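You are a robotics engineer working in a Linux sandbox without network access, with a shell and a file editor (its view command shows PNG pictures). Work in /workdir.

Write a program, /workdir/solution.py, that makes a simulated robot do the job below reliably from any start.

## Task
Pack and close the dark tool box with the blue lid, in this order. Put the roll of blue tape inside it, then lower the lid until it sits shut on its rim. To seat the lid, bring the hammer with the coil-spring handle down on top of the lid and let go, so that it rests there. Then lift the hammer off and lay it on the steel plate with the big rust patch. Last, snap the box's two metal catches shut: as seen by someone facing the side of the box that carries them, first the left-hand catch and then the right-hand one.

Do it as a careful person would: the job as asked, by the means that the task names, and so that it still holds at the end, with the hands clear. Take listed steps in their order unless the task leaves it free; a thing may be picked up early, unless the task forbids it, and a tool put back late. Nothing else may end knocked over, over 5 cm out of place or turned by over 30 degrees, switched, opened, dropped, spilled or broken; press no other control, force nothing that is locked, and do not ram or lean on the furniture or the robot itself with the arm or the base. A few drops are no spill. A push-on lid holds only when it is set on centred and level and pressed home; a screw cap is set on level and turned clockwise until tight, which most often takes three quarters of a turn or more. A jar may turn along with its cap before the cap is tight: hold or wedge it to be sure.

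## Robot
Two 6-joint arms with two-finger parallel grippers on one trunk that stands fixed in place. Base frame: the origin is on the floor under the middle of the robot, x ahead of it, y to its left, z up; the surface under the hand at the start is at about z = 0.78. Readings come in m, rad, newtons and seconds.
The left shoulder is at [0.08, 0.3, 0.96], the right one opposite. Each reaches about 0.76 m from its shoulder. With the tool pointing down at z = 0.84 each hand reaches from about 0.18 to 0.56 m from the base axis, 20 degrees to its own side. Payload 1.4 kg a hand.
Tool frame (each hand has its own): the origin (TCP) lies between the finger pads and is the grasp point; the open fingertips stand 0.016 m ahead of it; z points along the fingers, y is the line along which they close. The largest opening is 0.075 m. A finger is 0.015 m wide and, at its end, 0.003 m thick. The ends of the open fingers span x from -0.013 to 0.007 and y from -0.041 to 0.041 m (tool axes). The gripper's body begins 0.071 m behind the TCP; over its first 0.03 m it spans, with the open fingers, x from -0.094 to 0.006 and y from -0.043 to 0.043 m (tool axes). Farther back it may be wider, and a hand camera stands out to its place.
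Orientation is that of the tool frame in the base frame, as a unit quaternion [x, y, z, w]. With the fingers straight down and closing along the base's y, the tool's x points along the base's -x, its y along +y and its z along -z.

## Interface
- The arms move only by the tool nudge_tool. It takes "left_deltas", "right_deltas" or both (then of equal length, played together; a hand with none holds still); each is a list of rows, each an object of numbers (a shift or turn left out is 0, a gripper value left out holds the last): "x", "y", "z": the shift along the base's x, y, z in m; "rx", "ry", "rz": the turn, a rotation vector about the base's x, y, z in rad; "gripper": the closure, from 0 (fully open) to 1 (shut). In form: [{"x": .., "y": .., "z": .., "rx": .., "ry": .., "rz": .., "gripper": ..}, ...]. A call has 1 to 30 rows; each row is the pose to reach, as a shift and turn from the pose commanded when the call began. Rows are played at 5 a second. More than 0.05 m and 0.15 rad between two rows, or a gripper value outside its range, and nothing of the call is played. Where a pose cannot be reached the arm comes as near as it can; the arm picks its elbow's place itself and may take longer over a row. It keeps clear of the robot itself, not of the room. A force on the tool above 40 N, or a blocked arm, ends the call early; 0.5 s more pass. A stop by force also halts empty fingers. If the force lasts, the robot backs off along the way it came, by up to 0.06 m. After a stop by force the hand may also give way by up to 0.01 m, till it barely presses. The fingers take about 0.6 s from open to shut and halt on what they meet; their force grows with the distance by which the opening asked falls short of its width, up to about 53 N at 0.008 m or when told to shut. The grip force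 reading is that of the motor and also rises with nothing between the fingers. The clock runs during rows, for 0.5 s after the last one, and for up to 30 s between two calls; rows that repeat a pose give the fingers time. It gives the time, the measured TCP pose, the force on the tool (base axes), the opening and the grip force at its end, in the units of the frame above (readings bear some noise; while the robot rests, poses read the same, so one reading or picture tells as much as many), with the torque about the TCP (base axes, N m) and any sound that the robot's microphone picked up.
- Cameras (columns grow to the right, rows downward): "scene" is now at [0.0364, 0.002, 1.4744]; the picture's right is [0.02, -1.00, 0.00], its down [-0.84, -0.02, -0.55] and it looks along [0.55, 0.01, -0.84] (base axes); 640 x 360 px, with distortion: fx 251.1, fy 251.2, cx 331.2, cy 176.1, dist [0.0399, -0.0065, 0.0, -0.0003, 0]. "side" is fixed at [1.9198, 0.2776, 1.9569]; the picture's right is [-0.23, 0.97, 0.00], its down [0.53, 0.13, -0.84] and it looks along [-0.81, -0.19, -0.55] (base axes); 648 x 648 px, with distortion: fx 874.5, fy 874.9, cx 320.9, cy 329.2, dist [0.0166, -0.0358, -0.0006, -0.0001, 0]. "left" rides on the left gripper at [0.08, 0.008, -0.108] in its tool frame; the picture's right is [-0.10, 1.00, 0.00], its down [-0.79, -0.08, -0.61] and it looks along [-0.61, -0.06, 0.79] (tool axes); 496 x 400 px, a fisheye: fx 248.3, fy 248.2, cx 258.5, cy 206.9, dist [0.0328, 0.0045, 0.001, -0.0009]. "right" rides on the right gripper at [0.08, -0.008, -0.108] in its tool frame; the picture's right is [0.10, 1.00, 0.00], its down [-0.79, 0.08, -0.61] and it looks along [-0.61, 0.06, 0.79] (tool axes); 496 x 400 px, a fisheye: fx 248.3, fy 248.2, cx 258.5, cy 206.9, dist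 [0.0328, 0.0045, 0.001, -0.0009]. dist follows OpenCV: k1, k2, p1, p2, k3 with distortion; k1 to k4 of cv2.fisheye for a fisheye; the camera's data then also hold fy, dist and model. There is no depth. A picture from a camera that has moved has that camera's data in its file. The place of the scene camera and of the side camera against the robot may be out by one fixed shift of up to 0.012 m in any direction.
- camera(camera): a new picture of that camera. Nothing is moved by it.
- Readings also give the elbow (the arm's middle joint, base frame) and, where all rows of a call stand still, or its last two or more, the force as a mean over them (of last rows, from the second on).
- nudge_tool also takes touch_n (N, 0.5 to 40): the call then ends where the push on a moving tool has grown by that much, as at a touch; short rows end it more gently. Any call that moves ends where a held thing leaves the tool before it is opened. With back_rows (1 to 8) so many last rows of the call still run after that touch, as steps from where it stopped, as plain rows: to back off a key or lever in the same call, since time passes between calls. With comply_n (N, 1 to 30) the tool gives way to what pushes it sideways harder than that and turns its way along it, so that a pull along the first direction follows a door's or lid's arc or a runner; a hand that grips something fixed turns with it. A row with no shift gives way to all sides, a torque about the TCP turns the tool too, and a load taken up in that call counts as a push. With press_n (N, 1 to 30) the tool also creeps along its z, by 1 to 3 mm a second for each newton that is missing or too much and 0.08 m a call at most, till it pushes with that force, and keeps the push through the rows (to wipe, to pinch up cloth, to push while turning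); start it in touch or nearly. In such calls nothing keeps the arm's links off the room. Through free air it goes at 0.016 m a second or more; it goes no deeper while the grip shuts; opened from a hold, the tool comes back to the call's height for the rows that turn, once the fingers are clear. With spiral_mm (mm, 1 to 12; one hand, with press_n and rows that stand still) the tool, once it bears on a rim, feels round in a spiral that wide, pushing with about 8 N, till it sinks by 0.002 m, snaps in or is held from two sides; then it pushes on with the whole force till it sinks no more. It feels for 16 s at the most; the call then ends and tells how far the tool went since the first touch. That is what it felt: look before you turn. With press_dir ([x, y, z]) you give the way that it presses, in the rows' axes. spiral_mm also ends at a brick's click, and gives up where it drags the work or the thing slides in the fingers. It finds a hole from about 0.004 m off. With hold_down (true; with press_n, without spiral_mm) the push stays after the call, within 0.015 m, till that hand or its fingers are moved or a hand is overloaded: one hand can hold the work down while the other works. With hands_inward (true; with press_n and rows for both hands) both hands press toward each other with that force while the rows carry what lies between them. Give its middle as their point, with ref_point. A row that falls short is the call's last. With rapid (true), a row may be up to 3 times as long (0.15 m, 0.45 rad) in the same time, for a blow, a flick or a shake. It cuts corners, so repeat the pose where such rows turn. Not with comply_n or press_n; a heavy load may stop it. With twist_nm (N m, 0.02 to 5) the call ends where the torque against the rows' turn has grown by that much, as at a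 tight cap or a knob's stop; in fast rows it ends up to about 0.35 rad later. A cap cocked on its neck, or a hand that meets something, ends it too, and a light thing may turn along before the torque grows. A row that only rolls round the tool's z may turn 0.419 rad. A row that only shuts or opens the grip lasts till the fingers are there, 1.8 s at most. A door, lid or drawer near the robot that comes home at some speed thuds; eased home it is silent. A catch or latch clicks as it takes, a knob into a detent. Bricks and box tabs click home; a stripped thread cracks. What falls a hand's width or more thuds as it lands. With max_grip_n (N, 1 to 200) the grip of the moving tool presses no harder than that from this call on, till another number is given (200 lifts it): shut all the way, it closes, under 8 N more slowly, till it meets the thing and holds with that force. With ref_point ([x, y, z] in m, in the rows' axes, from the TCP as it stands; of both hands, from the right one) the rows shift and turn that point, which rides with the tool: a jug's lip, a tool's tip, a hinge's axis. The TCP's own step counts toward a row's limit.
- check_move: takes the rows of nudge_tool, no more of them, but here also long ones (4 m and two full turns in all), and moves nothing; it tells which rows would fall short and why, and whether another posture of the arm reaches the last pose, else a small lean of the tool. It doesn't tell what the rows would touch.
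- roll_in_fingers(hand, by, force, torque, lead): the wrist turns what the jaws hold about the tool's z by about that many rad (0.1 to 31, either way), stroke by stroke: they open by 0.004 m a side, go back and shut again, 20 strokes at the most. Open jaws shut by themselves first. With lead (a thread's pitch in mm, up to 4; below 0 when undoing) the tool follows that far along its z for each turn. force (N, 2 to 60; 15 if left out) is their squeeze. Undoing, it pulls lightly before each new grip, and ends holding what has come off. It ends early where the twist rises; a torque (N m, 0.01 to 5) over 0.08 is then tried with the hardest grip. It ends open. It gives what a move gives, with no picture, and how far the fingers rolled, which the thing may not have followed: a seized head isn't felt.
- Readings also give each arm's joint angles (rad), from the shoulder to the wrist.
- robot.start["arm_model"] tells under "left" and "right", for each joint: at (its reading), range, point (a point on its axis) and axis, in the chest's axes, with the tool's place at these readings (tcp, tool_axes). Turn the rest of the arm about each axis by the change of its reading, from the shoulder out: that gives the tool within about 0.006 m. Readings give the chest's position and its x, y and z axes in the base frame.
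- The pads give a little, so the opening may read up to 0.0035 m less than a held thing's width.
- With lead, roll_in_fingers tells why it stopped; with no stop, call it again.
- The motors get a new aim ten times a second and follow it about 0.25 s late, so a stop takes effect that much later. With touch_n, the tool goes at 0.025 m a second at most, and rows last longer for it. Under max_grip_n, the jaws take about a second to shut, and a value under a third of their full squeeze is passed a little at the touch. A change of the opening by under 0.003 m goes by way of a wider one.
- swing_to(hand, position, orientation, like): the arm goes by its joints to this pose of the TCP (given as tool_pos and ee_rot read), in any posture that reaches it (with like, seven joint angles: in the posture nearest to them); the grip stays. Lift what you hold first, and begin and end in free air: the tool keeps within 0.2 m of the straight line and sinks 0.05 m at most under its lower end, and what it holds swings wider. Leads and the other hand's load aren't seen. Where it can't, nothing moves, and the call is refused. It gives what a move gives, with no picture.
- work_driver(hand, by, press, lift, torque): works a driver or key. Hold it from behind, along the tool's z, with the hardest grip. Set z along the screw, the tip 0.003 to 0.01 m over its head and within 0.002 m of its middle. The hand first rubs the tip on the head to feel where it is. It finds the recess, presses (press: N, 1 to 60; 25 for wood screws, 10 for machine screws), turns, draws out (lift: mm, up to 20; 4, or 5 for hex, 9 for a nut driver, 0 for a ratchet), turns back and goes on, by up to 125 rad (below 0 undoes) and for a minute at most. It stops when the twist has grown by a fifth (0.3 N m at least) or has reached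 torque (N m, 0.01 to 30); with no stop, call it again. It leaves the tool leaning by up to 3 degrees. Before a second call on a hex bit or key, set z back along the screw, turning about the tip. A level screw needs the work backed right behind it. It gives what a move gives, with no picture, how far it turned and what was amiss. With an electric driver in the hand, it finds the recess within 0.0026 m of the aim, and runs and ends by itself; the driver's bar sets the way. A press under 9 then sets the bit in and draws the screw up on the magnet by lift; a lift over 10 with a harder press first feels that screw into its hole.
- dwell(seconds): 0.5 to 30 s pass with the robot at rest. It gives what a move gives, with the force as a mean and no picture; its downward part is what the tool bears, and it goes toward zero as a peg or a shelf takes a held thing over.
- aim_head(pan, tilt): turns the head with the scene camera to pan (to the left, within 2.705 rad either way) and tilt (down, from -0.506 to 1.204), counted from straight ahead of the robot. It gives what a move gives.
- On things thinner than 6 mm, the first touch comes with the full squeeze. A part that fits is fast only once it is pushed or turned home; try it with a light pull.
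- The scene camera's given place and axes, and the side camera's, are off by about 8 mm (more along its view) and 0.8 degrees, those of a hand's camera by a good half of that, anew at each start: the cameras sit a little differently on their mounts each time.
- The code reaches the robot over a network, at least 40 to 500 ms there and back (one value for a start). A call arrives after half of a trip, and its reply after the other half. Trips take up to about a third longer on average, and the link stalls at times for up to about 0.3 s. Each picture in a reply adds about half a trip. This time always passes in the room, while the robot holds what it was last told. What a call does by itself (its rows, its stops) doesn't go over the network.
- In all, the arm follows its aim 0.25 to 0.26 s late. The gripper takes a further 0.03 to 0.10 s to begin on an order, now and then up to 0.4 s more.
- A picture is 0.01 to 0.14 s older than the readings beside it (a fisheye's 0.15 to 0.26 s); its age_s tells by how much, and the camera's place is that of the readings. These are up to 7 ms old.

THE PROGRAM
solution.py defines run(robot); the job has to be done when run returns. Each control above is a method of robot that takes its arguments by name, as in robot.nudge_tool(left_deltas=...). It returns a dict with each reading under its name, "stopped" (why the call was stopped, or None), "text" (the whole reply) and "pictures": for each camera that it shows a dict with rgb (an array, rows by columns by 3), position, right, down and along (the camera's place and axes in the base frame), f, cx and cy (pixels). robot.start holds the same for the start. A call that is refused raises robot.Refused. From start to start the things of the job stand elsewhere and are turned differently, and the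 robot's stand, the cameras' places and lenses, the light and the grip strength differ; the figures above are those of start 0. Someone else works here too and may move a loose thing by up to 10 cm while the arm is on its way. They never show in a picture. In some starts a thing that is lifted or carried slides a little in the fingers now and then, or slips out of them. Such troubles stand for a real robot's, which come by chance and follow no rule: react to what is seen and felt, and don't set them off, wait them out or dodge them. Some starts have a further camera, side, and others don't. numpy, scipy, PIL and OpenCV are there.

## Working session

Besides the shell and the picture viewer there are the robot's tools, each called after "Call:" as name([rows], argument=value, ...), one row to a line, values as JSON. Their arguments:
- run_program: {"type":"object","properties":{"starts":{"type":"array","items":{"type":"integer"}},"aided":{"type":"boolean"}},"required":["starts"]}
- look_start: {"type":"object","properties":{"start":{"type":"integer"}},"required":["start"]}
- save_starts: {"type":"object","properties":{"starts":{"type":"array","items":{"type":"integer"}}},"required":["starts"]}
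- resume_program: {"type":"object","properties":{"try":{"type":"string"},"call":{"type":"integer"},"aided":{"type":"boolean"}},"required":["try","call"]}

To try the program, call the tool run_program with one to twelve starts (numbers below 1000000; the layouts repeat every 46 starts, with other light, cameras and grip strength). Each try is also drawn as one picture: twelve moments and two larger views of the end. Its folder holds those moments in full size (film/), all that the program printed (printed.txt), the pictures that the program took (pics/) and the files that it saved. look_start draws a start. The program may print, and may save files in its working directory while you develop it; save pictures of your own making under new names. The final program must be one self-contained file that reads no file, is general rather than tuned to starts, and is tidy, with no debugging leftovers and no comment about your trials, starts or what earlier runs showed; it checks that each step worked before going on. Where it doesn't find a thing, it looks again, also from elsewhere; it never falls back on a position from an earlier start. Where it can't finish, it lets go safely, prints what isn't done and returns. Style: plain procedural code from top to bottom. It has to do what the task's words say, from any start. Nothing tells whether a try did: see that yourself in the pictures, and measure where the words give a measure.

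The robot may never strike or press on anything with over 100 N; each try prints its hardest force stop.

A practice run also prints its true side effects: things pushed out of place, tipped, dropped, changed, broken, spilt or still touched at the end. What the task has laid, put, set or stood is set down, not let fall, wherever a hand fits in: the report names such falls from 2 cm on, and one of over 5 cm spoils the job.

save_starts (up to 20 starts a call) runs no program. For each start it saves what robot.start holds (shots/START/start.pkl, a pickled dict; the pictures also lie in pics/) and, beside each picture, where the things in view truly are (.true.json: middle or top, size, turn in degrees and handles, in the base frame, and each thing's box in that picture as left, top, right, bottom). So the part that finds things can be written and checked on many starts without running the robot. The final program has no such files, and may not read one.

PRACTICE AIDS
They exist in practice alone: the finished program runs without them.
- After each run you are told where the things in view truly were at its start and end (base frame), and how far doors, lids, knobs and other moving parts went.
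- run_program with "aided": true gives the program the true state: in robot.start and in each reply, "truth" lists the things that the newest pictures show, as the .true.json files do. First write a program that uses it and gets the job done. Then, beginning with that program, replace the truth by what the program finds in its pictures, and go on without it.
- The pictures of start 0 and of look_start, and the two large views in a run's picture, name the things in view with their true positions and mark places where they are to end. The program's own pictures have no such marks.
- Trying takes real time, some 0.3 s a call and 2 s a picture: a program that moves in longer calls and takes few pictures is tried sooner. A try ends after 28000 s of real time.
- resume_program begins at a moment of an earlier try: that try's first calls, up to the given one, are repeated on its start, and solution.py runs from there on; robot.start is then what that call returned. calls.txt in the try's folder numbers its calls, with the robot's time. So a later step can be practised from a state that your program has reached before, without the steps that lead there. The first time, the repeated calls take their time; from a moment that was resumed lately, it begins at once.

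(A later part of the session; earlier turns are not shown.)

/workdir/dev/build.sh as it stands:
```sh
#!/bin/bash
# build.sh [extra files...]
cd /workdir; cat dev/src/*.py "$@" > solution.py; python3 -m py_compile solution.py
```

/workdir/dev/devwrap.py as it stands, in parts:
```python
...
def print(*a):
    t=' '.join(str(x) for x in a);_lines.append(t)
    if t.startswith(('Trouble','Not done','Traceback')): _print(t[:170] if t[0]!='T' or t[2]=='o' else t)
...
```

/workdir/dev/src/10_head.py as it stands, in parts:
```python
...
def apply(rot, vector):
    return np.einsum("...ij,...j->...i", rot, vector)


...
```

Call:
run_program(starts=[21203,803193], aided=true)

```text
start 21203: the program ran to its end; ended at 474 s after 207 calls; force stops 0; side effects: none; picture: runs/024_start21203/film.png
truly, at the start (base frame, m): masking tape middle [0.358, 0.05, 0.792], turned -156.0 degrees; tool box middle [0.668, -0.12, 0.841], turned 180.0 degrees; tool box lid middle [0.668, -0.295, 0.998], turned to 105.0 degrees (shut 0.0, open 105.0); chipping hammer middle [0.617, 0.154, 0.794], turned -94.0 degrees; rusty base plate middle [0.507, -0.477, 0.784], turned 68.0 degrees; left tool box catch middle [0.78, 0.01, 0.879], turned to 90.0 degrees (shut 0.0, open 90.0); right tool box catch middle [0.556, 0.01, 0.879], turned to 90.0 degrees (shut 0.0, open 90.0); fine grinding disc middle [0.548, 0.42, 0.789], turned 120.0 degrees; small bolt middle [0.424, 0.5, 0.784], turned 90.0 degrees; small bolt middle [0.464, 0.5, 0.784], turned 90.0 degrees; fibre sanding disc middle [0.568, 0.581, 0.782], turned 120.0 degrees; fibre sanding disc middle [0.559, 0.591, 0.784], turned 160.0 degrees; wire brush middle [0.7, 0.45, 0.8], turned 90.0 degrees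; fibre sanding disc middle [0.588, 0.634, 0.781], turned 90.0 degrees; tube offcut middle [0.56, -0.62, 0.792], turned 110.0 degrees; flat file middle [0.78, 0.458, 0.789], turned 90.0 degrees
truly, at the end (base frame, m): masking tape middle [0.638, -0.139, 0.796], turned -179.0 degrees; tool box middle [0.664, -0.122, 0.841], turned -173.0 degrees; tool box lid middle [0.664, -0.12, 0.947], turned to -0.0 degrees (shut 0.0, open 105.0); chipping hammer middle [0.498, -0.503, 0.8], turned 80.0 degrees; rusty base plate middle [0.507, -0.477, 0.784], turned 68.0 degrees; left tool box catch middle [0.761, 0.006, 0.901], turned to 0.0 degrees (shut 0.0, open 90.0); right tool box catch middle [0.539, -0.023, 0.901], turned to 0.0 degrees (shut 0.0, open 90.0); socket switch middle [0.324, 0.645, 0.834], turned to 10.0 degrees (shut -10.0, open 10.0); grinder plug middle [0.325, 0.73, 0.842], turned 90.0 degrees; small bolt middle [0.424, 0.5, 0.784], turned 90.0 degrees; small bolt middle [0.464, 0.5, 0.784], turned 90.0 degrees; vice jaw middle [0.248, -0.86, 0.85], slid to -0.0 (shut 0.0, open 0.08); vice screw bar middle [0.173, -0.86, 0.826], turned to -0.0 degrees (shut 0.0, open 200.0); fine grinding disc middle [0.548, 0.42, 0.789], turned 120.0 degrees; fibre sanding disc middle [0.559, 0.591, 0.784], turned 160.0 degrees; fibre sanding disc middle [0.568, 0.581, 0.782], turned 120.0 degrees
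truly, parts that move: tool box lid turns from 0 (shut) to 105 (open) degrees: 105 at the start, -0 to 105 on the way, -0 at the end; left tool box catch turns from 0 (shut) to 90 (open) degrees: 90 at the start, -0 to 90 on the way, 0 at the end; right tool box catch turns from 0 (shut) to 90 (open) degrees: 90 at the start, -0 to 90 on the way, 0 at the end; vice jaw slides from 0 (shut) to 80 (open) mm: -0 at the start, -0 to -0 on the way, -0 at the end; vice screw bar turns from 0 (shut) to 200 (open) degrees: -0 at the start, -0 to -0 on the way, -0 at the end; socket switch turns from -10 (shut) to 10 (open) degrees: 10 at the start, 10 to 10 on the way, 10 at the end; spindle lock button slides from 0 (shut) to 4 (open) mm: -0 at the start, -0 to -0 on the way, -0 at the end; grinder switch slides from 0 (shut) to 10 (open) mm: -0 at the start, -0 to -0 on the way, -0 at the end

start 803193: the program ran to its end; ended at 455 s after 201 calls; force stops 0; side effects: none; picture: runs/024_start803193/film.png
truly, at the start (base frame, m): masking tape middle [0.298, -0.028, 0.792], turned -97.0 degrees; tool box middle [0.62, -0.102, 0.841], turned -166.0 degrees; tool box lid middle [0.663, -0.271, 0.998], turned to 105.0 degrees (shut 0.0, open 105.0); chipping hammer middle [0.492, 0.199, 0.794], turned -174.0 degrees; rusty base plate middle [0.341, -0.553, 0.784], turned 40.0 degrees; left tool box catch middle [0.697, 0.051, 0.879], turned to 90.0 degrees (shut 0.0, open 90.0); right tool box catch middle [0.48, -0.004, 0.879], turned to 90.0 degrees (shut 0.0, open 90.0); fine grinding disc middle [0.498, 0.47, 0.789], turned 120.0 degrees; small bolt middle [0.414, 0.55, 0.784], turned 90.0 degrees; small bolt middle [0.374, 0.55,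 0.784], turned 90.0 degrees; tube offcut middle [0.51, -0.57, 0.792], turned 110.0 degrees; wire brush middle [0.65, 0.5, 0.8], turned 90.0 degrees; fibre sanding disc middle [0.518, 0.631, 0.782], turned 120.0 degrees; fibre sanding disc middle [0.509, 0.641, 0.784], turned 160.0 degrees; tube offcut middle [0.595, -0.55, 0.792], turned -170.0 degrees; flat file middle [0.73, 0.508, 0.789], turned 90.0 degrees
truly, at the end (base frame, m): masking tape middle [0.588, -0.128, 0.796], turned -131.0 degrees; tool box middle [0.616, -0.105, 0.841], turned -166.0 degrees; tool box lid middle [0.616, -0.103, 0.947], turned to -0.0 degrees (shut 0.0, open 105.0); chipping hammer middle [0.359, -0.539, 0.8], turned -145.0 degrees; rusty base plate middle [0.341, -0.553, 0.784], turned 40.0 degrees; left tool box catch middle [0.699, 0.032, 0.901], turned to 0.0 degrees (shut 0.0, open 90.0); right tool box catch middle [0.481, -0.02, 0.901], turned to 0.1 degrees (shut 0.0, open 90.0); socket switch middle [0.274, 0.695, 0.834], turned to 10.0 degrees (shut -10.0, open 10.0); small bolt middle [0.374, 0.55, 0.784], turned 90.0 degrees; small bolt middle [0.414, 0.55, 0.784], turned 90.0 degrees; vice jaw middle [0.198, -0.81, 0.85], slid to -0.0 (shut 0.0, open 0.08); fine grinding disc middle [0.498, 0.47, 0.789], turned 120.0 degrees; vice screw bar middle [0.123, -0.81, 0.826], turned to -0.0 degrees (shut 0.0, open 200.0); tube offcut middle [0.51, -0.57, 0.792], turned 110.0 degrees; fibre sanding disc middle [0.509, 0.641, 0.784], turned 160.0 degrees; fibre sanding disc middle [0.518, 0.631, 0.782], turned 120.0 degrees
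truly, parts that move: tool box lid turns from 0 (shut) to 105 (open) degrees: 105 at the start, -0 to 105 on the way, -0 at the end; left tool box catch turns from 0 (shut) to 90 (open) degrees: 90 at the start, -0 to 90 on the way, 0 at the end; right tool box catch turns from 0 (shut) to 90 (open) degrees: 90 at the start, 0.1 to 90 on the way, 0.1 at the end; socket switch turns from -10 (shut) to 10 (open) degrees: 10 at the start, 10 to 10 on the way, 10 at the end; vice jaw slides from 0 (shut) to 80 (open) mm: -0 at the start, -0 to -0 on the way, -0 at the end; vice screw bar turns from 0 (shut) to 200 (open) degrees: -0 at the start, -0 to -0 on the way, -0 at the end
Trouble, trying to lay the hammer on the plate: the fingers missed the hammer
Trouble, trying to lay the hammer on the plate: the fingers missed the hammer
Trouble, trying to lay the hammer on the plate: the fingers missed the hammer
```

```bash
cd /workdir && sed -n '/Done: shut/,/Done: lay/p' runs/024_start803193/dev.txt | cut -c1-190; sed -n '/Done: lay/,$p' runs/024_start21203/dev.txt | cut -c1-190; cat dev/viz2.py | head -40
```

```text
Done: shut the lid
   #51 t110 find_box [0.89] err [ -1 -13   0  -1] lid 0.00
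   #52 t110 find hammer [0.99, 0.59] err [ 1 -7  0 -2] 
   plan_seating 8s 0.46 right hold [0.045 0.002 0.017] [-0.55  -0.234 -0.802] place [-0.027 -0.056  0.177  3.02 ]
   #55 t140 sight right hammer [0.9, 0.88] err [ 3 20  0  1] 
   #57 t143 sight right hammer 0.008 [0.82] err [-1 17  0  1] 
   #60 t148 touch 3 calls 2 moved [  1.   2. -14.] z 0.8061 above 9
   #63 t152 shut right 0.0085
   #67 t160 sight right box 0.01 [0.75, 0.75] err [-6  4  7  0] lid 0.00
   #72 t169 touch 7 calls 2 moved [  9.   3. -17.] z 0.9842 above 3
   #77 t177 find_box [0.88] err [ -1 -13   0  -1] lid 0.00
   #78 t177 find hammer [0.63, 1.0, 1.0] err [-12 -11   0  -4] 
Done: rest the hammer on the lid
   #79 t177 find_box [0.88] err [ -1 -13   0  -1] lid 0.00
   #80 t177 find hammer [0.64, 1.0, 1.0] err [-11 -10   0  -4] 
   #81 t177 find plate [0.92] err [-14  -1   0  -3] 
   plan_laying 2s 0.19 right hold [0.041 0.    0.017] [-0.489 -0.045 -0.871] place [ 0.025 -0.     0.008  3.138]
   #84 t204 sight right hammer [0.89, 0.82] err [ 1 18 -1 -1] 
   #86 t207 sight right hammer 0.008 [0.82] err [-1 17  3 -1] 
   #89 t213 touch 3 calls 2 moved [ 0. -0. -4.] z 0.9946 above 18
   #92 t216 shut right 0.0
Trouble, trying to lay the hammer on the plate: the fingers missed the hammer
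   #97 t223 find_box [0.87] err [  0 -14   0  -1] lid 0.00
   #98 t223 find hammer [0.62, 1.0, 0.97] err [-10 -13   0   0] 
   #99 t223 find plate [0.92, 0.91] err [-13   2   0  -3] 
   plan_laying 3s 0.19 right hold [0.041 0.    0.017] [-0.497 -0.035 -0.867] place [ 0.025 -0.001  0.008  3.104]
   #102 t245 sight right hammer [0.83, 0.78] err [ 0 20  0  0] 
   #104 t248 sight right hammer 0.008 [0.89] err [-1 17  1  1] 
   #108 t255 touch 3 calls 2 moved [ 0.  0. -0.] z 0.9951 above 20
   #111 t258 shut right 0.0
   #112  row 1 (row 1: the arm can't take that pose from this posture; short by 0.0 m and 0.052 rad)
Trouble, trying to lay the hammer on the plate: the fingers missed the hammer
   #116 t266 find_box [0.91] err [ -1 -13   0  -1] lid 0.00
   #117 t266 find hammer [0.63, 0.97, 0.97] err [-11 -14   0   0] 
   #118 t266 find plate [0.92, 0.92] err [-14  -1   0  -3] 
   plan_laying 3s 0.19 right hold [0.041 0.    0.017] [-0.497 -0.033 -0.867] place [ 0.025 -0.     0.008  3.124]
   #121 t286 sight right hammer [0.88, 0.78] err [ 0 18 -1  0] 
   #123 t289 sight right hammer 0.008 [0.89] err [-1 17  1  1] 
   #126 t295 touch 3 calls 2 moved [ 1.  0. -2.] z 0.9957 above 21
   #129 t298 shut right 0.0
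Trouble, trying to lay the hammer on the plate: the fingers missed the hammer
   #134 t307 find_box [0.85] err [ -1 -12   0  -1] lid 0.00
   #135 t307 find hammer [0.63, 0.99, 0.58] err [-17  -9   0  -4] 
   #136 t307 find plate [0.92, 0.91] err [-13   2   0  -3] 
   plan_laying 3s 0.17 right hold [0.04  0.    0.017] [-0.491 -0.046 -0.87 ] place [ 0.025 -0.002  0.008  3.049]
   #139 t331 sight right hammer [0.83, 0.8] err [ 0 16  5  1] 
   #141 t334 sight right hammer 0.008 [0.89] err [-1 16  3  1] 
   #144 t340 touch 3 calls 2 moved [  1.   0. -21.] z 0.9783 above 1
   #147 t343 shut right 0.0083
   #151 t352 sight right plate 0.01 [0.89] err [-6  3  1  0] 
   #155 t359 touch 7 calls 2 moved [  5.  -4. -21.] z 0.8070 above 1
   #160 t367 find_box [0.89] err [  0 -13   0  -1] lid 0.00
   #161 t367 find hammer [0.95, 0.6, 0.94] err [-11   0   8  -7] 
   #162 t367 find plate [0.85, 0.85] err [-12   0   0  -3] 
Done: lay the hammer on the plate
Done: lay the hammer on the plate
   #135 t320 find_box [0.81] err [-6 -7  0  1] lid 0.00
   plan_push 0s 0.37 [ 0.    -0.948  0.111  1.572]
   plan_push 0s 0.23 [ 0.    -1.029  0.222  1.571]
   plan_push 0s 1.47 [-0.012 -0.852  0.096  1.461]
   #136 t339 shut right 0.0001
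   #138 t345 sight right box [0.75] err [-15   0  18   0] lid 0.00
   plan_push 0s 0.63 [-0.006 -0.907  0.084  1.464]
   #149 t362 push calls 14 heard  end True stroke y -0.104
   #151 t368 find_box [0.85] err [-5 -9  0  0] lid 0.00
   plan_push 0s 0.09 [-0.    -1.404  0.35   1.412]
   #152 t371 shut left 0.0008
   #154 t379 sight left box [0.92] err [-11 -18  16   0] lid 0.00
   plan_push 0s 0.07 [-0.    -1.407  0.35   1.43 ]
   #165 t396 push calls 14 heard  end True stroke y 0.104
   #168 t405 find_box [0.88] err [ -3 -10   0   0] lid 0.00
Done: get at the catches
   #169 t405 find_box [0.89] err [ -4 -10   0   0] lid 0.00
   plan_push 0s 0.22 [-0.    -1.037  0.231  1.571]
   #170 t408 shut left 0.0008
   #172 t415 sight left box [0.89] err [-11 -22  22   0] lid 0.00
   plan_push 1s 0.18 [-0.    -1.089  0.152  1.558]
   #187  click
   #188 t439 push calls 19 heard click end False stroke y 0.139
Done: snap the left catch
   #189 t439 find_box [0.9] err [-3 -8  0  0] lid 0.00
   plan_push 0s 0.09 [ 0.    -1.389  0.35  -1.571]
   #190 t441 shut left 0.0009
   #192 t449 sight left box [0.79] err [ -4 -16   5   0] lid 0.00
   plan_push 1s 0.09 [-0.    -1.387  0.35  -1.571]
   #205  click
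   #206 t470 push calls 17 heard click end False stroke y 0.139
Done: snap the right catch
Done: draw the hands clear
import sys; sys.path.insert(0,'/workdir/dev')
from lib import *
loadsrc(globals());exec(open('/workdir/dev/viz.py').read())
np.set_printoptions(precision=2,suppress=True,linewidth=250)
NAMES={'tape':'masking tape','hammer':'chipping hammer','plate':'rusty base plate','box':'tool box'}
def looks(path):
    "yield (index, doing, w, raw picture, truth) for each look of a logged run"
    log=pickle.load(open(path+'/log.pkl','rb'));notes={i:(d,s) for i,d,s in pickle.load(open(path+'/notes.pkl','rb'))};T={};reading=None
    for i,(n,k,r) in enumerate(log):
        if 'left_tool_pos' in r: reading=r
        for t in r.get('truth',[]): T[t['name']]=t
        if i in notes:
            d,s=notes[i];w={'head shift':s.get('drift'),'head turn':np.zeros(3),'mishaps':0,**s,'reading':reading};p=dict(r['pictures'][k['camera']]);p['rgb']=cv2.imdecode(p['png'],1);p['name']=k['camera']
            yield i,d,w,p,dict(T)
def true_of(T,name):
    t=T.get(NAMES[name])
    if t is None: return None
    if name=='box': return np.array([*t['centre'][:2],BENCH,wrap(np.radians(t['yaw']+180))])
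    return np.array([*t['centre'][:2],BENCH+(BOX_HEIGHT+LID_HEIGHT if t['centre'][2]>0.94 else 0),0 if name=='tape' else np.radians(t['yaw'])])
def err_of(T,name,pose):
    t=true_of(T,name)
    if t is None: return np.zeros(4,int)
    e=pose-t;per=np.pi if name=='plate' else 2*np.pi;e[3]=0 if name=='tape' else (e[3]+per/2)%per-per/2
    return np.round(e*[1000,1000,1000,57.3]).astype(int)
_fe=fit_edges;last={}
def fit_edges(pic,pose,edges_of,*a,**k):
    r=_fe(pic,pose,edges_of,*a,**k);last.update(pic=pic,pose=pose,edges_of=edges_of,r=r);return r
def replay(w,p,name,*a):
    global look
    look=lambda w,n:prepare(w,n,p)
    try: return sight(dict(w),p["name"],name,*a)
    except Unfinished: return None
if __name__=='__main__':
    ims=[];want=sys.argv[1].split(',')
    for path in sys.argv[2:]:
        for i,d,w,p,T in looks(path):
            if d and d[0]=='sight' and (d[1] in want or str(i) in want):
                replay(w,p,d[1]);r=last['r']
                ims.append(label(draw_fit(last['pic'],last['pose'],r[2],last['edges_of'],1.0),'%s #%d %.2f %s'%(path.split('/')[-1],i,r[1],err_of(T,d[1],r[0]))))
    cv2.imwrite('/workdir/dev/m0.png',tile(ims,4))
```

```bash
cd /workdir && python3 - <<'EOF'
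import pickle,numpy as np
from scipy.spatial.transform import Rotation as R
np.set_printoptions(precision=1,suppress=True,linewidth=160)
log=pickle.load(open('/workdir/runs/024_start803193/log.pkl','rb'));T={}
for i,(n,k,r) in enumerate(log):
    for t in r.get('truth',[]): T[t['name']]=t
    if i in list(range(67,75))+list(range(84,94))+list(range(104,112))+list(range(141,148)) and 'right_tool_pos' in r:
        b=T['tool box'];h=T['chipping hammer'];rb=R.from_euler('z',b['yaw']+180,degrees=True)
        own=lambda p:rb.inv().apply(np.array(p)-[*b['centre'][:2],0.957])*1000
        rot=(rb.inv()*R.from_quat(r['right_ee_rot'])).as_matrix()
        print(i,n[:5],'tcp',own(r['right_tool_pos']),'z',rot[:,2]*100,'ham',own(h['centre']),'%.0f'%((h['yaw']-b['yaw']-180)%360),'w %.0f'%(r['right_width']*1000),'F',np.array(r['right_contact_force']))
EOF
python3 dev/viz2.py 84,86,104,141 runs/024_start803193
```

```text
68 nudge tcp [-81.8 -43.9  79.5] z [ 65.7  21.2 -72.3] ham [-44.4 -49.7  67. ] 174 w 8 F [ 7.9  1.1 -0.4]
69 nudge tcp [-79.8 -45.6  64.7] z [ 64.3  19.1 -74.2] ham [-42.9 -52.2  53. ] 173 w 8 F [-5.  -0.4 -4. ]
70 nudge tcp [-76.9 -46.1  44.5] z [ 61.2  19.7 -76.5] ham [-40.7 -51.7  31. ] 173 w 8 F [ 2.6 -0.2 -1. ]
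71 nudge tcp [-68.2 -45.8  27.7] z [ 64.2  19.8 -74.1] ham [-31.3 -51.   16. ] 173 w 8 F [6.1 0.4 2.4]
72 nudge tcp [-68.  -45.4  27.2] z [ 65.3  19.8 -73.1] ham [-30.3 -51.2  16. ] 174 w 8 F [6.9 1.  5. ]
73 nudge tcp [-68.  -46.7  27. ] z [ 65.3  19.8 -73.1] ham [-30.3 -51.2  16. ] 174 w 27 F [ 0.2 -0.3 -0.5]
74 nudge tcp [-73.1 -43.6  60.4] z [ 64.7  20.4 -73.5] ham [-30.3 -51.2  16. ] 174 w 27 F [-5.7 -1.  -4. ]
85 nudge tcp [-67.5 -30.   61.2] z [ 53.8  -2.  -84.3] ham [-30.3 -51.2  16. ] 174 w 40 F [-9.7 -3.5 -4.4]
87 nudge tcp [-66.2 -28.7  41.9] z [ 50.2  -1.6 -86.5] ham [-30.3 -51.2  16. ] 174 w 40 F [-11.1  -1.8  -3.5]
88 nudge tcp [-66.  -28.8  37.7] z [ 51.   -1.5 -86. ] ham [-30.3 -51.2  16. ] 174 w 40 F [3.7 1.1 5.6]
89 nudge tcp [-66.  -28.9  37.6] z [ 51.5  -1.6 -85.7] ham [-30.3 -51.2  16. ] 174 w 40 F [4.4 0.6 6.8]
90 nudge tcp [-63.8 -29.3  37.1] z [ 52.3  -2.3 -85.2] ham [-28.3 -47.6  16. ] 174 w 21 F [2.8 1.5 6.9]
91 nudge tcp [-63.8 -29.2  36.9] z [ 52.7  -2.2 -85. ] ham [-28.3 -47.6  16. ] 174 w 21 F [4.5 0.8 6.2]
92 nudge tcp [-63.7 -30.6  36.9] z [ 52.7  -2.8 -84.9] ham [-26.4 -39.8  16. ] 174 w 0 F [3.7 0.1 5.2]
93 nudge tcp [-64.4 -32.2  31.6] z [ 51.6  -2.8 -85.6] ham [-26.4 -39.8  16. ] 174 w 40 F [-2.5 -1.5  0.7]
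105 nudge tcp [-63.2 -16.9  43.6] z [ 51.4  -1.5 -85.8] ham [-26.4 -39.8  16. ] 174 w 40 F [5.6 1.4 4.3]
106 nudge tcp [-63.9 -18.7  38.4] z [ 50.4  -0.8 -86.4] ham [-26.4 -39.8  16. ] 174 w 40 F [-9.1 -2.3 -2.1]
107 nudge tcp [-63.9 -18.5  38.2] z [ 51.4  -0.5 -85.8] ham [-26.4 -39.8  16. ] 174 w 40 F [4.3 1.1 6.6]
108 nudge tcp [-63.8 -18.4  38.1] z [ 51.6  -0.4 -85.7] ham [-26.4 -39.8  16. ] 174 w 40 F [4.  2.2 7.3]
109 nudge tcp [-62.6 -12.4  38.2] z [ 52.2   1.1 -85.3] ham [-26.4 -39.8  16. ] 174 w 21 F [-3.   0.6  1.9]
110 nudge tcp [-62.6 -12.5  38. ] z [ 52.6   1.3 -85.1] ham [-26.4 -39.8  16. ] 174 w 21 F [0.8 1.4 7. ]
111 nudge tcp [-61.5 -10.2  38.1] z [ 53.2   2.  -84.7] ham [-26.4 -39.8  16. ] 174 w 0 F [2.2 2.1 5.3]
142 nudge tcp [-69.4 -53.   41.8] z [ 49.2  -3.  -87. ] ham [-31.5 -76.7  16. ] 170 w 40 F [-12.2  -2.5  -5.2]
143 nudge tcp [-67.9 -53.   21.5] z [ 48.6  -2.8 -87.3] ham [-31.5 -76.7  16. ] 170 w 40 F [4.1 0.9 4.7]
144 nudge tcp [-68.  -53.2  21.3] z [ 49.2  -2.8 -87. ] ham [-31.5 -76.7  16. ] 170 w 40 F [5.6 2.1 5.6]
145 nudge tcp [-67.7 -55.9  20.8] z [ 49.4  -3.6 -86.9] ham [-30.5 -72.8  16. ] 170 w 21 F [5.3 1.3 4.9]
146 nudge tcp [-67.8 -56.2  20.6] z [ 50.   -3.5 -86.5] ham [-30.5 -72.8  16. ] 170 w 21 F [4.1 0.5 6.4]
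147 nudge tcp [-67.6 -57.7  20.5] z [ 50.2  -4.4 -86.4] ham [-29.5 -68.9  16. ] 171 w 8 F [3.2 0.9 6.2]
```

View /workdir/dev/m0.png

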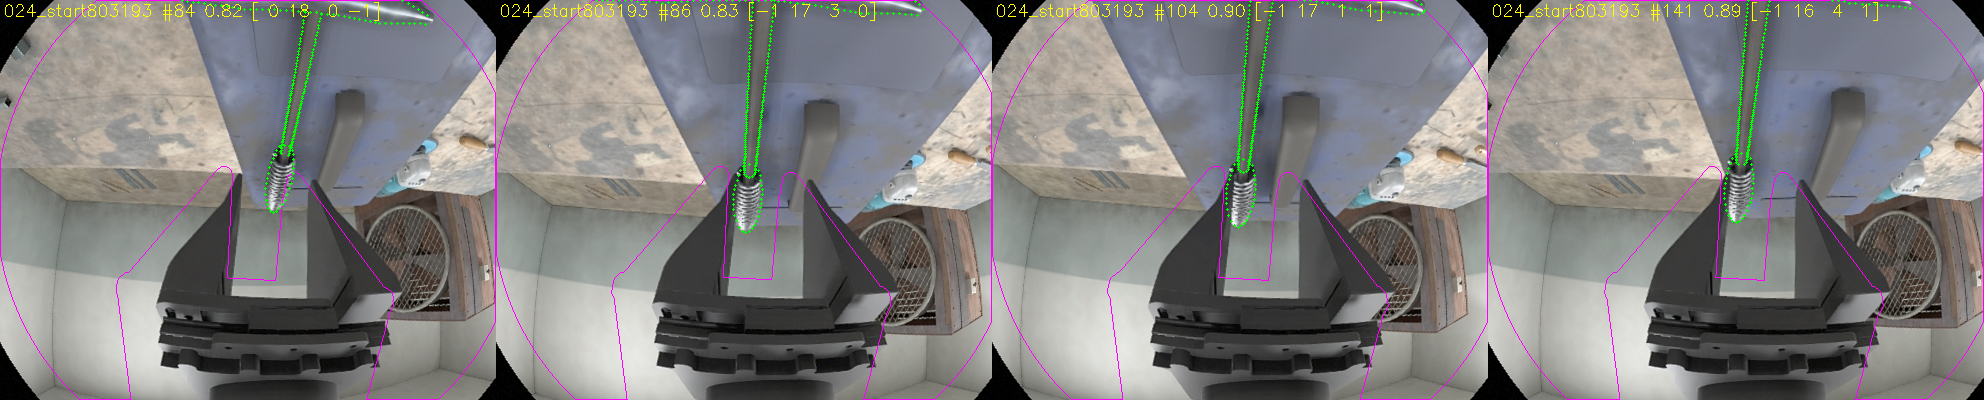

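```bash
cd /workdir && dev/build.sh && cmp solution.py /tmp/final_a.py && echo same && wc -l dev/src/* && ls runs | tail -20
```

```text
same
  146 dev/src/10_head.py
  102 dev/src/20_arm.py
  175 dev/src/30_pictures.py
  261 dev/src/35_things.py
  199 dev/src/50_motion.py
  262 dev/src/60_plans.py
  108 dev/src/70_finding.py
  281 dev/src/80_steps.py
 1534 total
021_start182
021_start278
021_start397
022_start273
022_start324
022_start370
022_start443
022_start489
023_start183180
023_start210414
023_start21203
023_start308854
023_start363642
023_start407402
023_start484118
023_start629906
023_start802206
023_start803193
024_start21203
024_start803193
```

```bash
cd /workdir && cat dev/src/10_head.py dev/src/20_arm.py dev/src/30_pictures.py
```

```text
"""Pack the tool box, shut its lid, seat the lid with the hammer, lay the hammer on the rusty plate, snap the catches.

A thing's pose is (x, y, z, yaw) in the base frame, z being the height of what it stands on. The box's own x runs along
its length, away from the robot, and its y points to the side with the catches. All that is known of the room is kept
in one dict, `w`.
"""
import itertools
from collections import namedtuple
from functools import partial

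import cv2
import numpy as np
from scipy.spatial import ConvexHull
from scipy.spatial.transform import Rotation

# The things of the job, in m and rad.
BENCH = 0.78
CLUTTER_TOP = BENCH + 0.05
BOX_HALF = np.array([0.199, 0.102])
BOX_HEIGHT = 0.123
BOX_FLOOR = 0.004
HINGE = np.array([0.0, -0.106, 0.124])
LID_OPEN, LID_AJAR = np.radians([105, 84])
LID_HEIGHT, LID_BEVEL = 0.054, 0.006
BAR = np.array([0.0, 0.106, 0.069])               # middle of the lid's carrying bar, from the hinge
BAR_HALF = np.array([0.07, 0.011])
LIP, LIP_HALF = np.array([0.0, 0.213, 0.008]), np.array([0.035, 0.006, 0.004])      # on the lid's front, from the hinge
CATCH_PIVOTS = {"left": np.array([0.112, 0.111, 0.102]), "right": np.array([-0.112, 0.111, 0.102])}
OPEN_CATCH, OPEN_CATCH_HALF = np.array([0.0, 0.021, -0.001]), np.array([0.02, 0.027, 0.006])        # from its pivot
TAPE_OUTER, TAPE_CORE, TAPE_INNER, TAPE_HEIGHT = 0.056, 0.041, 0.038, 0.025
HEAD_AT, HEAD_HALF, HEAD_RADIUS = 0.133, 0.066, 0.009    # along the hammer from its middle, towards the head
COIL_FROM, COIL_TO, COIL_RADIUS = -0.142, -0.008, 0.0145
SHAFT_RADIUS, SHAFT_HEIGHT, HAMMER_SLOPE = 0.0042, 0.012, 0.03
BALANCE_AT = 0.036
PLATE_HALF, PLATE_HEIGHT = np.array([0.08, 0.06]), 0.008

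# The robot.
HANDS = ("left", "right")
ARM_ROOT = {"left": np.array([0.06, 0.3, 0.96]), "right": np.array([0.06, -0.3, 0.96])}
STAND, STAND_HALF = np.array([0.04, 0, 0.85]), np.array([0.12, 0.42, 0.042])
ROOT_OFFSET, UPPER_ARM, FOREARM, FOREARM_KINK, WRIST_LINK, PALM, CRANK = 0.02, 0.264, 0.2523, 0.24, 0.074, 0.1663, 0.044
JOINT_LOW = np.array([-2.5, -1.53, 0.0, -1.536, -1.53, -2.06])
JOINT_HIGH = np.array([2.5, 2.05, 3.05, 1.536, 1.53, 2.06])
PARKED = {"left": np.array([0.95, -0.25, 1.9, 1.05, 0, 0]), "right": np.array([-0.95, -0.25, 1.9, 1.05, 0, 0])}
FULL_OPENING, SHUT_EMPTY = 0.075, 0.003
HAND_BIAS = 0.006                                 # how much farther across the bench a hand reads than it is
FINGERTIP = 0.016
CAMERA = np.array([0.087, 0, -0.117])
HOLD_LOW, HOLD_HIGH = [-1, -0.3, -0.6, 0.005], [1, 0.85, 0.6, 0.07]
STANDOFF = 0.06
OPENING = {"tape": 0.05, "hammer": 0.04}          # of the fingers on their way to a thing
THICKNESS = {"tape": 0.018, "hammer": 0.009}      # as the fingers read it
CATCH_STROKE = np.array([[0, 28, -30], [0, 28, 6], [0, 23, 18], [0, 13, 26], [0, 0, 30]]) / 1000     # from its pivot
TURNING_SPOTS = {"left": np.array([-0.17, 0.104, 0.06]), "right": np.array([0.16, -0.104, 0.075])}      # on the box
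FINGER_CORNERS = [(0.005, 0.001, 0.016), (-0.01, 0.001, 0.016), (0.005, 0.0, -0.07), (0.005, 0.026, -0.066),
                  (-0.09, 0.0, -0.066), (-0.09, 0.024, -0.066)]

X, Y, Z = np.eye(3)
DOWN = np.diag([-1.0, 1.0, -1.0])                 # the tool with its fingers down and its camera towards -x
RANDOM = np.random.default_rng(0)

# How a hand takes a thing to a place: its hold on the thing where it lies, and where it is set down.
Plan = namedtuple("Plan", "cost hand hold place final_hold")


class Unfinished(Exception):
    """A step can't be done."""


# ---------------------------------------------------------------- geometry

def turn(axis, angle):
    """Rotation matrices about one axis of the frame (0, 1 or 2), for any shape of angle."""
    angle = np.asarray(angle, float)
    i, j = (axis + 1) % 3, (axis + 2) % 3
    rot = np.zeros(angle.shape + (3, 3))
    rot[..., axis, axis] = 1
    rot[..., i, i] = rot[..., j, j] = np.cos(angle)
    rot[..., j, i] = np.sin(angle)
    rot[..., i, j] = -np.sin(angle)
    return rot


def apply(rot, vector):
    return np.einsum("...ij,...j->...i", rot, vector)


def to_base(pose, point):
    """A point of a thing's own frame, in the base frame."""
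    return pose[..., :3] + apply(turn(2, pose[..., 3]), point)


def within(pose, place):
    """A pose given in a thing's own frame, in the base frame."""
    return np.concatenate([to_base(pose, place[..., :3]), pose[3] + place[..., 3:]], -1)


def to_own(pose, point):
    return apply(turn(2, -pose[..., 3]), point - pose[..., :3])


def on_lid(angle, point):
    """A point of the lid (counted from the hinge), in the box's frame."""
    return HINGE + apply(turn(0, angle), point)


def length(vector):
    return np.sqrt(np.einsum("...i,...i->...", vector, vector))


def unit(vector):
    return vector / (length(vector)[..., None] + 1e-12)


def excess(value):
    return np.maximum(value, 0)


def stack(*parts):
    return np.stack(np.broadcast_arrays(*parts), -1).astype(float)


def ring(radius, height, count=24):
    angle = np.linspace(0, 2 * np.pi, count, endpoint=False)
    return stack(radius * np.cos(angle), radius * np.sin(angle), height)


def minimise(cost, low, high, size=60, rounds=40, first=600, guess=None):
    """Differential evolution within bounds; cost rates rows of parameters. Gives the best row and its cost."""
    low, high = np.asarray(low, float), np.asarray(high, float)
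    rows = RANDOM.uniform(low, high, (first, len(low)))
    if guess is not None:
        rows[0] = np.clip(guess, low, high)
    costs = np.concatenate([cost(rows[i:i + 300]) for i in range(0, first, 300)])
    keep = np.argsort(costs)[:size]
    rows, costs = rows[keep], costs[keep]
    for _ in range(rounds):
        leaders = np.argsort(costs)[RANDOM.integers(0, max(size // 6, 2), size)]
        step = RANDOM.uniform(0.35, 0.85, (size, 1))
        trial = rows + step * (rows[leaders] - rows + rows[RANDOM.permutation(size)] - rows[RANDOM.permutation(size)])
        trial = np.clip(np.where(RANDOM.random(rows.shape) < 0.9, trial, rows), low, high)
        new = cost(trial)
        better = new < costs
        rows[better], costs[better] = trial[better], new[better]
    return rows[costs.argmin()], costs.min()


# ---------------------------------------------------------------- the arms

def arm_frames(hand, q):
    """Places of the joints and pose of the tool for joint angles q, which are counted alike for both arms."""
    out = stack(np.cos(q[..., 0]), np.sin(q[..., 0]), 0)
    side = stack(-np.sin(q[..., 0]), np.cos(q[..., 0]), 0)

    def heading(angle):
        return np.sin(angle)[..., None] * out + np.cos(angle)[..., None] * Z

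    pitch = np.cumsum(q[..., 1:4], -1)
    shoulder = ARM_ROOT[hand] + ROOT_OFFSET * out
    elbow = shoulder + UPPER_ARM * heading(pitch[..., 0])
    knuckle = elbow + FOREARM * heading(pitch[..., 1] - FOREARM_KINK)
    wrist = knuckle + WRIST_LINK * heading(pitch[..., 2])
    outer = heading(pitch[..., 2] - np.pi / 2)
    along = np.cos(q[..., 4:5]) * heading(pitch[..., 2]) + np.sin(q[..., 4:5]) * side
    rot = np.stack([-outer, np.cross(outer, along), along], -1) @ turn(2, q[..., 5])
    tcp = wrist + apply(rot, np.array([CRANK, 0, PALM]))
    return {"shoulder": shoulder, "elbow": elbow, "crest": elbow + 0.06 * heading(pitch[..., 1] - np.pi / 2),
            "knuckle": knuckle, "wrist": wrist, "motor": wrist + 0.065 * outer, "tcp": tcp, "rot": rot}


def joint_angles(hand, tcp, rot):
    """Joint angles for poses of the tool, and the reach that the arm has to spare there (below 0: too far)."""
    wrist = tcp - apply(rot, np.array([CRANK, 0, PALM])) - ARM_ROOT[hand]
    swing = np.arctan2(wrist[..., 1], wrist[..., 0])
    local = turn(2, -swing) @ rot
    yaw = np.arcsin(np.clip(local[..., 1, 2], -1, 1))
    pitch = np.arctan2(local[..., 0, 2], local[..., 2, 2]) % (2 * np.pi)
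    inner = stack(np.cos(pitch), 0, -np.sin(pitch))
    roll = np.arctan2(-np.sum(local[..., 1] * inner, -1), np.sum(local[..., 0] * inner, -1))
    out = np.hypot(wrist[..., 0], wrist[..., 1]) - ROOT_OFFSET - WRIST_LINK * np.sin(pitch)
    up = wrist[..., 2] - WRIST_LINK * np.cos(pitch)
    span = np.hypot(out, up)
    bend = np.arccos(np.clip((span ** 2 - UPPER_ARM ** 2 - FOREARM ** 2) / (2 * UPPER_ARM * FOREARM), -1, 1))
    lift = np.arctan2(out, up) - np.arctan2(FOREARM * np.sin(bend), UPPER_ARM + FOREARM * np.cos(bend))
    elbow = bend + FOREARM_KINK
    return stack(swing, lift, elbow, pitch - lift - elbow, yaw, roll), UPPER_ARM + FOREARM - span


def finger_balls(opening):
    """The two fingers as balls (x, y, z, radius) in the tool's frame."""
    one = np.array([[-0.003, 0.001, 0.009, 0.007], [-0.008, 0.002, -0.007, 0.010], [-0.004, 0.006, -0.03, 0.011],
                    [-0.028, 0.003, -0.028, 0.009], [-0.005, 0.011, -0.058, 0.013], [-0.033, 0.011, -0.056, 0.013],
                    [-0.058, 0.010, -0.058, 0.012], [-0.086, 0.011, -0.067, 0.012]]) + [0, opening / 2, 0, 0]
    return np.vstack([one, one * [1, -1, 1, 1]])


def tool_balls(opening):
    """Fingers, the gripper's body, and the camera on its stalk."""
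    plate = [[x, y, -0.086, 0.017] for x in (-0.008, -0.044, -0.08) for y in (-0.029, 0.029)]
    barrel = [[-CRANK, 0, -0.115, 0.031], [-CRANK, 0, -0.148, 0.031], [-0.086, 0, -0.112, 0.02]]
    camera = [[0.087, 0, -0.117, 0.022], [0.05, 0, -0.12, 0.012], [0.015, 0, -0.12, 0.012]]
    return np.vstack([finger_balls(opening), plate, barrel, camera])


def arm_balls(hand, q, balls):
    """Centres and radii of the whole arm as balls: first those that ride with the tool, then the links."""
    f = arm_frames(hand, q)
    tool = f["tcp"][..., None, :] + balls[:, :3] @ np.swapaxes(f["rot"], -1, -2)
    links = [f["wrist"], f["motor"], f["knuckle"], f["elbow"], f["crest"]]
    links += [f["crest"] + k * (f["knuckle"] - f["crest"]) for k in (0.2, 0.4, 0.6, 0.8)]
    links += [f["shoulder"] + k * (f["elbow"] - f["shoulder"]) for k in (0.4, 0.6, 0.8)]
    radii = np.r_[balls[:, 3], 0.038, 0.046, 0.042, 0.046, [0.04] * 8]
    return np.concatenate([tool, np.stack(links, -2)], -2), radii


def hammer_line():
    """Five points each along the hammer's coil, shaft and head."""
    return np.r_[stack(np.linspace(COIL_FROM, COIL_TO - 0.02, 5), 0, SHAFT_HEIGHT),
                 stack(np.linspace(COIL_TO - 0.01, HEAD_AT, 5), 0, SHAFT_HEIGHT),
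                 stack(HEAD_AT, np.linspace(-HEAD_HALF, HEAD_HALF, 5), HEAD_RADIUS)]


def load_balls(w, hand):
    """What a hand holds, as groups of balls in its tool's frame."""
    if w["held"] is None or w["held"][0] != hand:
        return []
    _, name, (point, rot) = w["held"]
    if name == "tape":
        groups = [(ring(0.045, TAPE_HEIGHT / 2, 10), 0.02)]
    else:
        groups = zip(np.split(hammer_line(), [5, 10]), (COIL_RADIUS + 0.003, SHAFT_RADIUS + 0.003, HEAD_RADIUS + 0.005))
    return [np.c_[(own - point) @ rot, np.full(len(own), radius)] for own, radius in groups]


def tool_pose(w, hand):
    reading = w["reading"]
    return np.array(reading[hand + "_tool_pos"]), Rotation.from_quat(reading[hand + "_ee_rot"]).as_matrix()


def joints_now(w, hand):
    swing, lift, _, elbow, pitch, yaw, roll = w["reading"][hand + "_joint angles"]
    mirror = -1 if hand == "left" else 1
    return np.array([mirror * swing, lift, elbow, pitch, mirror * (np.pi / 2 - yaw), mirror * roll])


def opening_now(w, hand):
    return w["reading"][hand + "_width"]


# ---------------------------------------------------------------- pictures

def project(pic, points):
    """Pixels of points in the base frame; what lies too far off the axis is put outside the picture."""
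    local = (points - pic["position"]) @ pic["axes"]
    x, y, z = local[..., 0], local[..., 1], local[..., 2]
    k, off = pic["dist"], np.hypot(x, y) + 1e-9
    if pic["model"] == "fisheye":
        angle = np.minimum(np.arctan2(off, z), 1.7)
        sq = angle * angle
        radius = angle * (1 + sq * (k[0] + sq * (k[1] + sq * (k[2] + sq * k[3]))))
    else:
        slope = np.minimum(off / np.maximum(z, 1e-6), 2.6)
        sq = slope * slope
        radius = slope * (1 + sq * (k[0] + sq * (k[1] + sq * k[4])))
    return np.stack([pic["cx"] + pic["f"] * radius * x / off, pic["cy"] + pic["fy"] * radius * y / off], -1)


def sample(image, pixels):
    """Values of an image at pixels of any shape; 0 outside."""
    grid = pixels.reshape(-1, pixels.shape[-2], 2).astype(np.float32)
    return cv2.remap(image, grid, None, cv2.INTER_LINEAR).reshape(pixels.shape[:-1] + image.shape[2:])


def cover(pic, mask, centres, radii):
    """Blank the hull of some balls out of a mask."""
    ray = unit(centres - pic["position"])
    across = unit(np.cross(ray, pic["axes"][:, 1] + 0.01))
    angle = np.linspace(0, 2 * np.pi, 10, endpoint=False)[:, None, None]
    rim = centres + radii[:, None] * (np.cos(angle) * across + np.sin(angle) * np.cross(ray, across))
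    ahead = ray @ pic["axes"][:, 2] > 0.1
    if ahead.any():
        cv2.fillConvexPoly(mask, cv2.convexHull(project(pic, rim[:, ahead]).reshape(-1, 2).astype(np.int32)), 0)


def prepare(w, name, pic):
    """Add to a picture its cues (brightness, blueness, redness, roughness) and a mask of what the robot leaves free."""
    pic = dict(pic, name=name, axes=np.stack([pic["right"], pic["down"], pic["along"]], -1))
    if name in HANDS:
        pic["pivot"] = tool_pose(w, name)[0]
    else:
        pic["pivot"] = pic["position"] = pic["position"] + w["head shift"]
        pic["axes"] = pic["axes"] @ Rotation.from_rotvec(w["head turn"]).as_matrix()
    rgb = pic["rgb"].astype(np.float32)
    free = np.full(rgb.shape[:2], 1, np.uint8)
    if pic["model"] == "fisheye":
        rows, cols = np.indices(free.shape)
        free[np.hypot(cols - pic["cx"], rows - pic["cy"]) > 1.06 * pic["f"]] = 0
    for hand in HANDS:
        centres, radii = arm_balls(hand, joints_now(w, hand), tool_balls(opening_now(w, hand)))
        tcp, rot = tool_pose(w, hand)
        for balls in load_balls(w, hand):
            cover(pic, free, tcp + balls[:, :3] @ rot.T, balls[:, 3])
        if hand == name:
            half = opening_now(w, hand) / 2
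            finger = np.array([[x, half + y, z] for x, y, z in FINGER_CORNERS])
            body = np.array([[x, y, z] for x in (0.006, -0.09) for y in (-0.046, 0.046) for z in (-0.064, -0.16)])
            for part in (finger, finger * [1, -1, 1], body):
                cover(pic, free, tcp + part @ rot.T, np.full(len(part), 0.0045))
        else:
            for group in (range(25), range(25, 28), [23, 28, 29, 30], [30, 31, 32, 33], [31, 37, 38, 39]):
                cover(pic, free, centres[group], radii[group] + 0.008)
    if name == "scene":
        cover(pic, free, STAND + STAND_HALF * np.array(list(itertools.product((-1, 1), repeat=3))), np.full(8, 0.015))
    red, green, blue = np.log(cv2.GaussianBlur(rgb, (0, 0), 0.8) + 6).transpose(2, 0, 1)
    bright = np.log(rgb.mean(2) + 6)
    smooth = cv2.GaussianBlur(bright, (0, 0), 3) if name in HANDS else cv2.medianBlur(bright, 5)
    rough = cv2.GaussianBlur(np.abs(bright - smooth), (0, 0), 2 if name in HANDS else 1.2)
    pic["cues"] = np.dstack([bright, blue - red, red - green, rough])
    pic["free"] = free.astype(np.float32)
    return pic


def look(w, name):
    return prepare(w, name, w["robot"].camera(camera=name)["pictures"][name])


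def slab(half, rings, corner):
    """Vertices of a rounded rectangular solid; rings lists (height, inset)."""
    angles = np.radians(np.arange(0, 360, 90)[:, None] + [0, 45, 90])
    signs = np.array([[1, 1], [-1, 1], [-1, -1], [1, -1]])[:, None]
    return np.vstack([np.c_[(signs * (half - inset - corner) + corner * stack(np.cos(angles), np.sin(angles)))
                            .reshape(-1, 2), np.full(12, height)] for height, inset in rings])


def hidden(eye, points, vertices):
    """Which points lie behind a convex solid, seen from the eye."""
    planes = ConvexHull(vertices).equations
    start = planes[:, :3] @ eye + planes[:, 3] + 0.001
    rate = (points - eye) @ planes[:, :3].T
    cross = -start / np.where(np.abs(rate) < 1e-9, 1e-9, rate)
    enter = np.where(rate < 0, cross, 0).max(-1)
    leave = np.where(rate >= 0, cross, 1).min(-1)
    return enter < np.minimum(leave, 0.99)


def contrast(bright=0.0, blue=0.0, red=0.0, rough=0.0, reverse=-1.0):
    """How the cues should rise across an edge, going outward, and how much a fall counts as an edge too."""
    return np.array([bright, blue, red, rough, reverse])


def strew(eye, starts, ends, middle, expected, step):
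    """Points along lines, a set angle apart from the eye. Rows: point, outward direction, expected contrast."""
    rows = [np.zeros((0, 11))]
    for a, b in zip(starts, ends):
        outward = unit(np.cross(a - eye, b - eye))
        outward = outward * np.sign(outward @ (a - middle))
        count = round(length(unit(a - eye) - unit(b - eye)) / step)
        points = a + (np.arange(count)[:, None] + 0.5) / max(count, 1) * (b - a)
        rows.append(np.c_[points, np.tile(np.r_[outward, expected], (count, 1))])
    return np.vstack(rows)


def outline(eye, vertices, expected, step):
    """Edge rows round a convex solid as the eye sees it."""
    hull = ConvexHull(vertices)
    facing = hull.equations[:, :3] @ eye + hull.equations[:, 3] > 0
    face, corner = np.nonzero(facing[:, None] & ~facing[hull.neighbors])
    starts, ends = (vertices[hull.simplices[face, (corner + k) % 3]] for k in (1, 2))
    return strew(eye, starts, ends, vertices.mean(0), expected, step)


def visible(eye, edges, solids):
    for vertices in solids:
        edges = edges[~hidden(eye, edges[:, :3], vertices)]
    return edges


def place_in_view(pic, pose, points, change):
    """Pixels of a thing's points when its pose (along its own axes) and the camera's turn are changed."""
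    rot, seen = Rotation.from_rotvec(-change[:, 4:]).as_matrix(), within(pose, change[:, :4])
    own = points @ np.swapaxes(rot @ turn(2, seen[:, 3]), -1, -2)
    return project(pic, own + (apply(rot, seen[:, :3] - pic["pivot"]) + pic["pivot"])[:, None])


def fit_edges(pic, pose, edges_of, doubt):
    """Fit a thing's edges to a picture, letting the camera be somewhat off too.

    doubt tells how well each part of the pose is known. Gives the pose, the share of edges met, and the change.
    From a hand's camera the pose is the one that the hand must aim for, so its height takes up the hand's own error.
    """
    doubt = np.r_[doubt, np.full(3, 0.045 if pic["name"] in HANDS else 0.01)]
    change, reach, score = np.zeros(7), 2.5 * doubt, 0.0
    for blur in (7, 3.5, 1.4) if pic["name"] in HANDS else (4, 2, 1.1):
        seen = within(pose, change[:4])
        eye = pic["pivot"] + Rotation.from_rotvec(change[4:]).apply(pic["position"] - pic["pivot"])
        edges = edges_of(to_own(seen, eye), 5 / pic["f"])
        if len(edges) < 25:
            return pose, 0.0, change
        here = place_in_view(pic, pose, edges[:, :3], change[None])[0]
        normal = unit(place_in_view(pic, pose, edges[:, :3] + 0.001 * edges[:, 3:6], change[None])[0] - here)
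        keep = sample(pic["free"], here) > 0.9
        if keep.sum() < 25:
            return pose, 0.0, change
        edges, normal = edges[keep], normal[keep]
        weight = cv2.GaussianBlur(pic["free"], (0, 0), blur)[..., None] + 1e-3
        smooth = cv2.GaussianBlur(pic["cues"] * pic["free"][..., None], (0, 0), blur) / weight
        slopes = np.dstack([np.gradient(smooth, axis=1), np.gradient(smooth, axis=0)])
        slopes = (slopes * 2.5 * blur * pic["free"][..., None]).astype(np.float32)
        mix = np.c_[normal[:, :1] * edges[:, 6:10], normal[:, 1:] * edges[:, 6:10]]

        def support(changes):
            step = np.einsum("nki,ki->nk", sample(slopes, place_in_view(pic, pose, edges[:, :3], changes)), mix)
            step = np.maximum(step, -edges[:, 10] * step)
            return step / np.sqrt(step * step + 0.3 ** 2)

        def cost(changes):
            return -support(changes).sum(-1) * 150 / max(len(edges), 100) + 0.5 * np.sum((changes / doubt) ** 2, -1)

        change = minimise(cost, change - reach, change + reach, 50, 40, guess=change)[0]
        reach = np.minimum(reach, [0.015, 0.015, 0.008, 0.06, 0.04, 0.04, 0.04])
        score = float(np.mean(support(change[None]) > 0.35))
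    return within(pose, change[:4] * [1, 1, pic["name"] in HANDS, 1]), score, change
```

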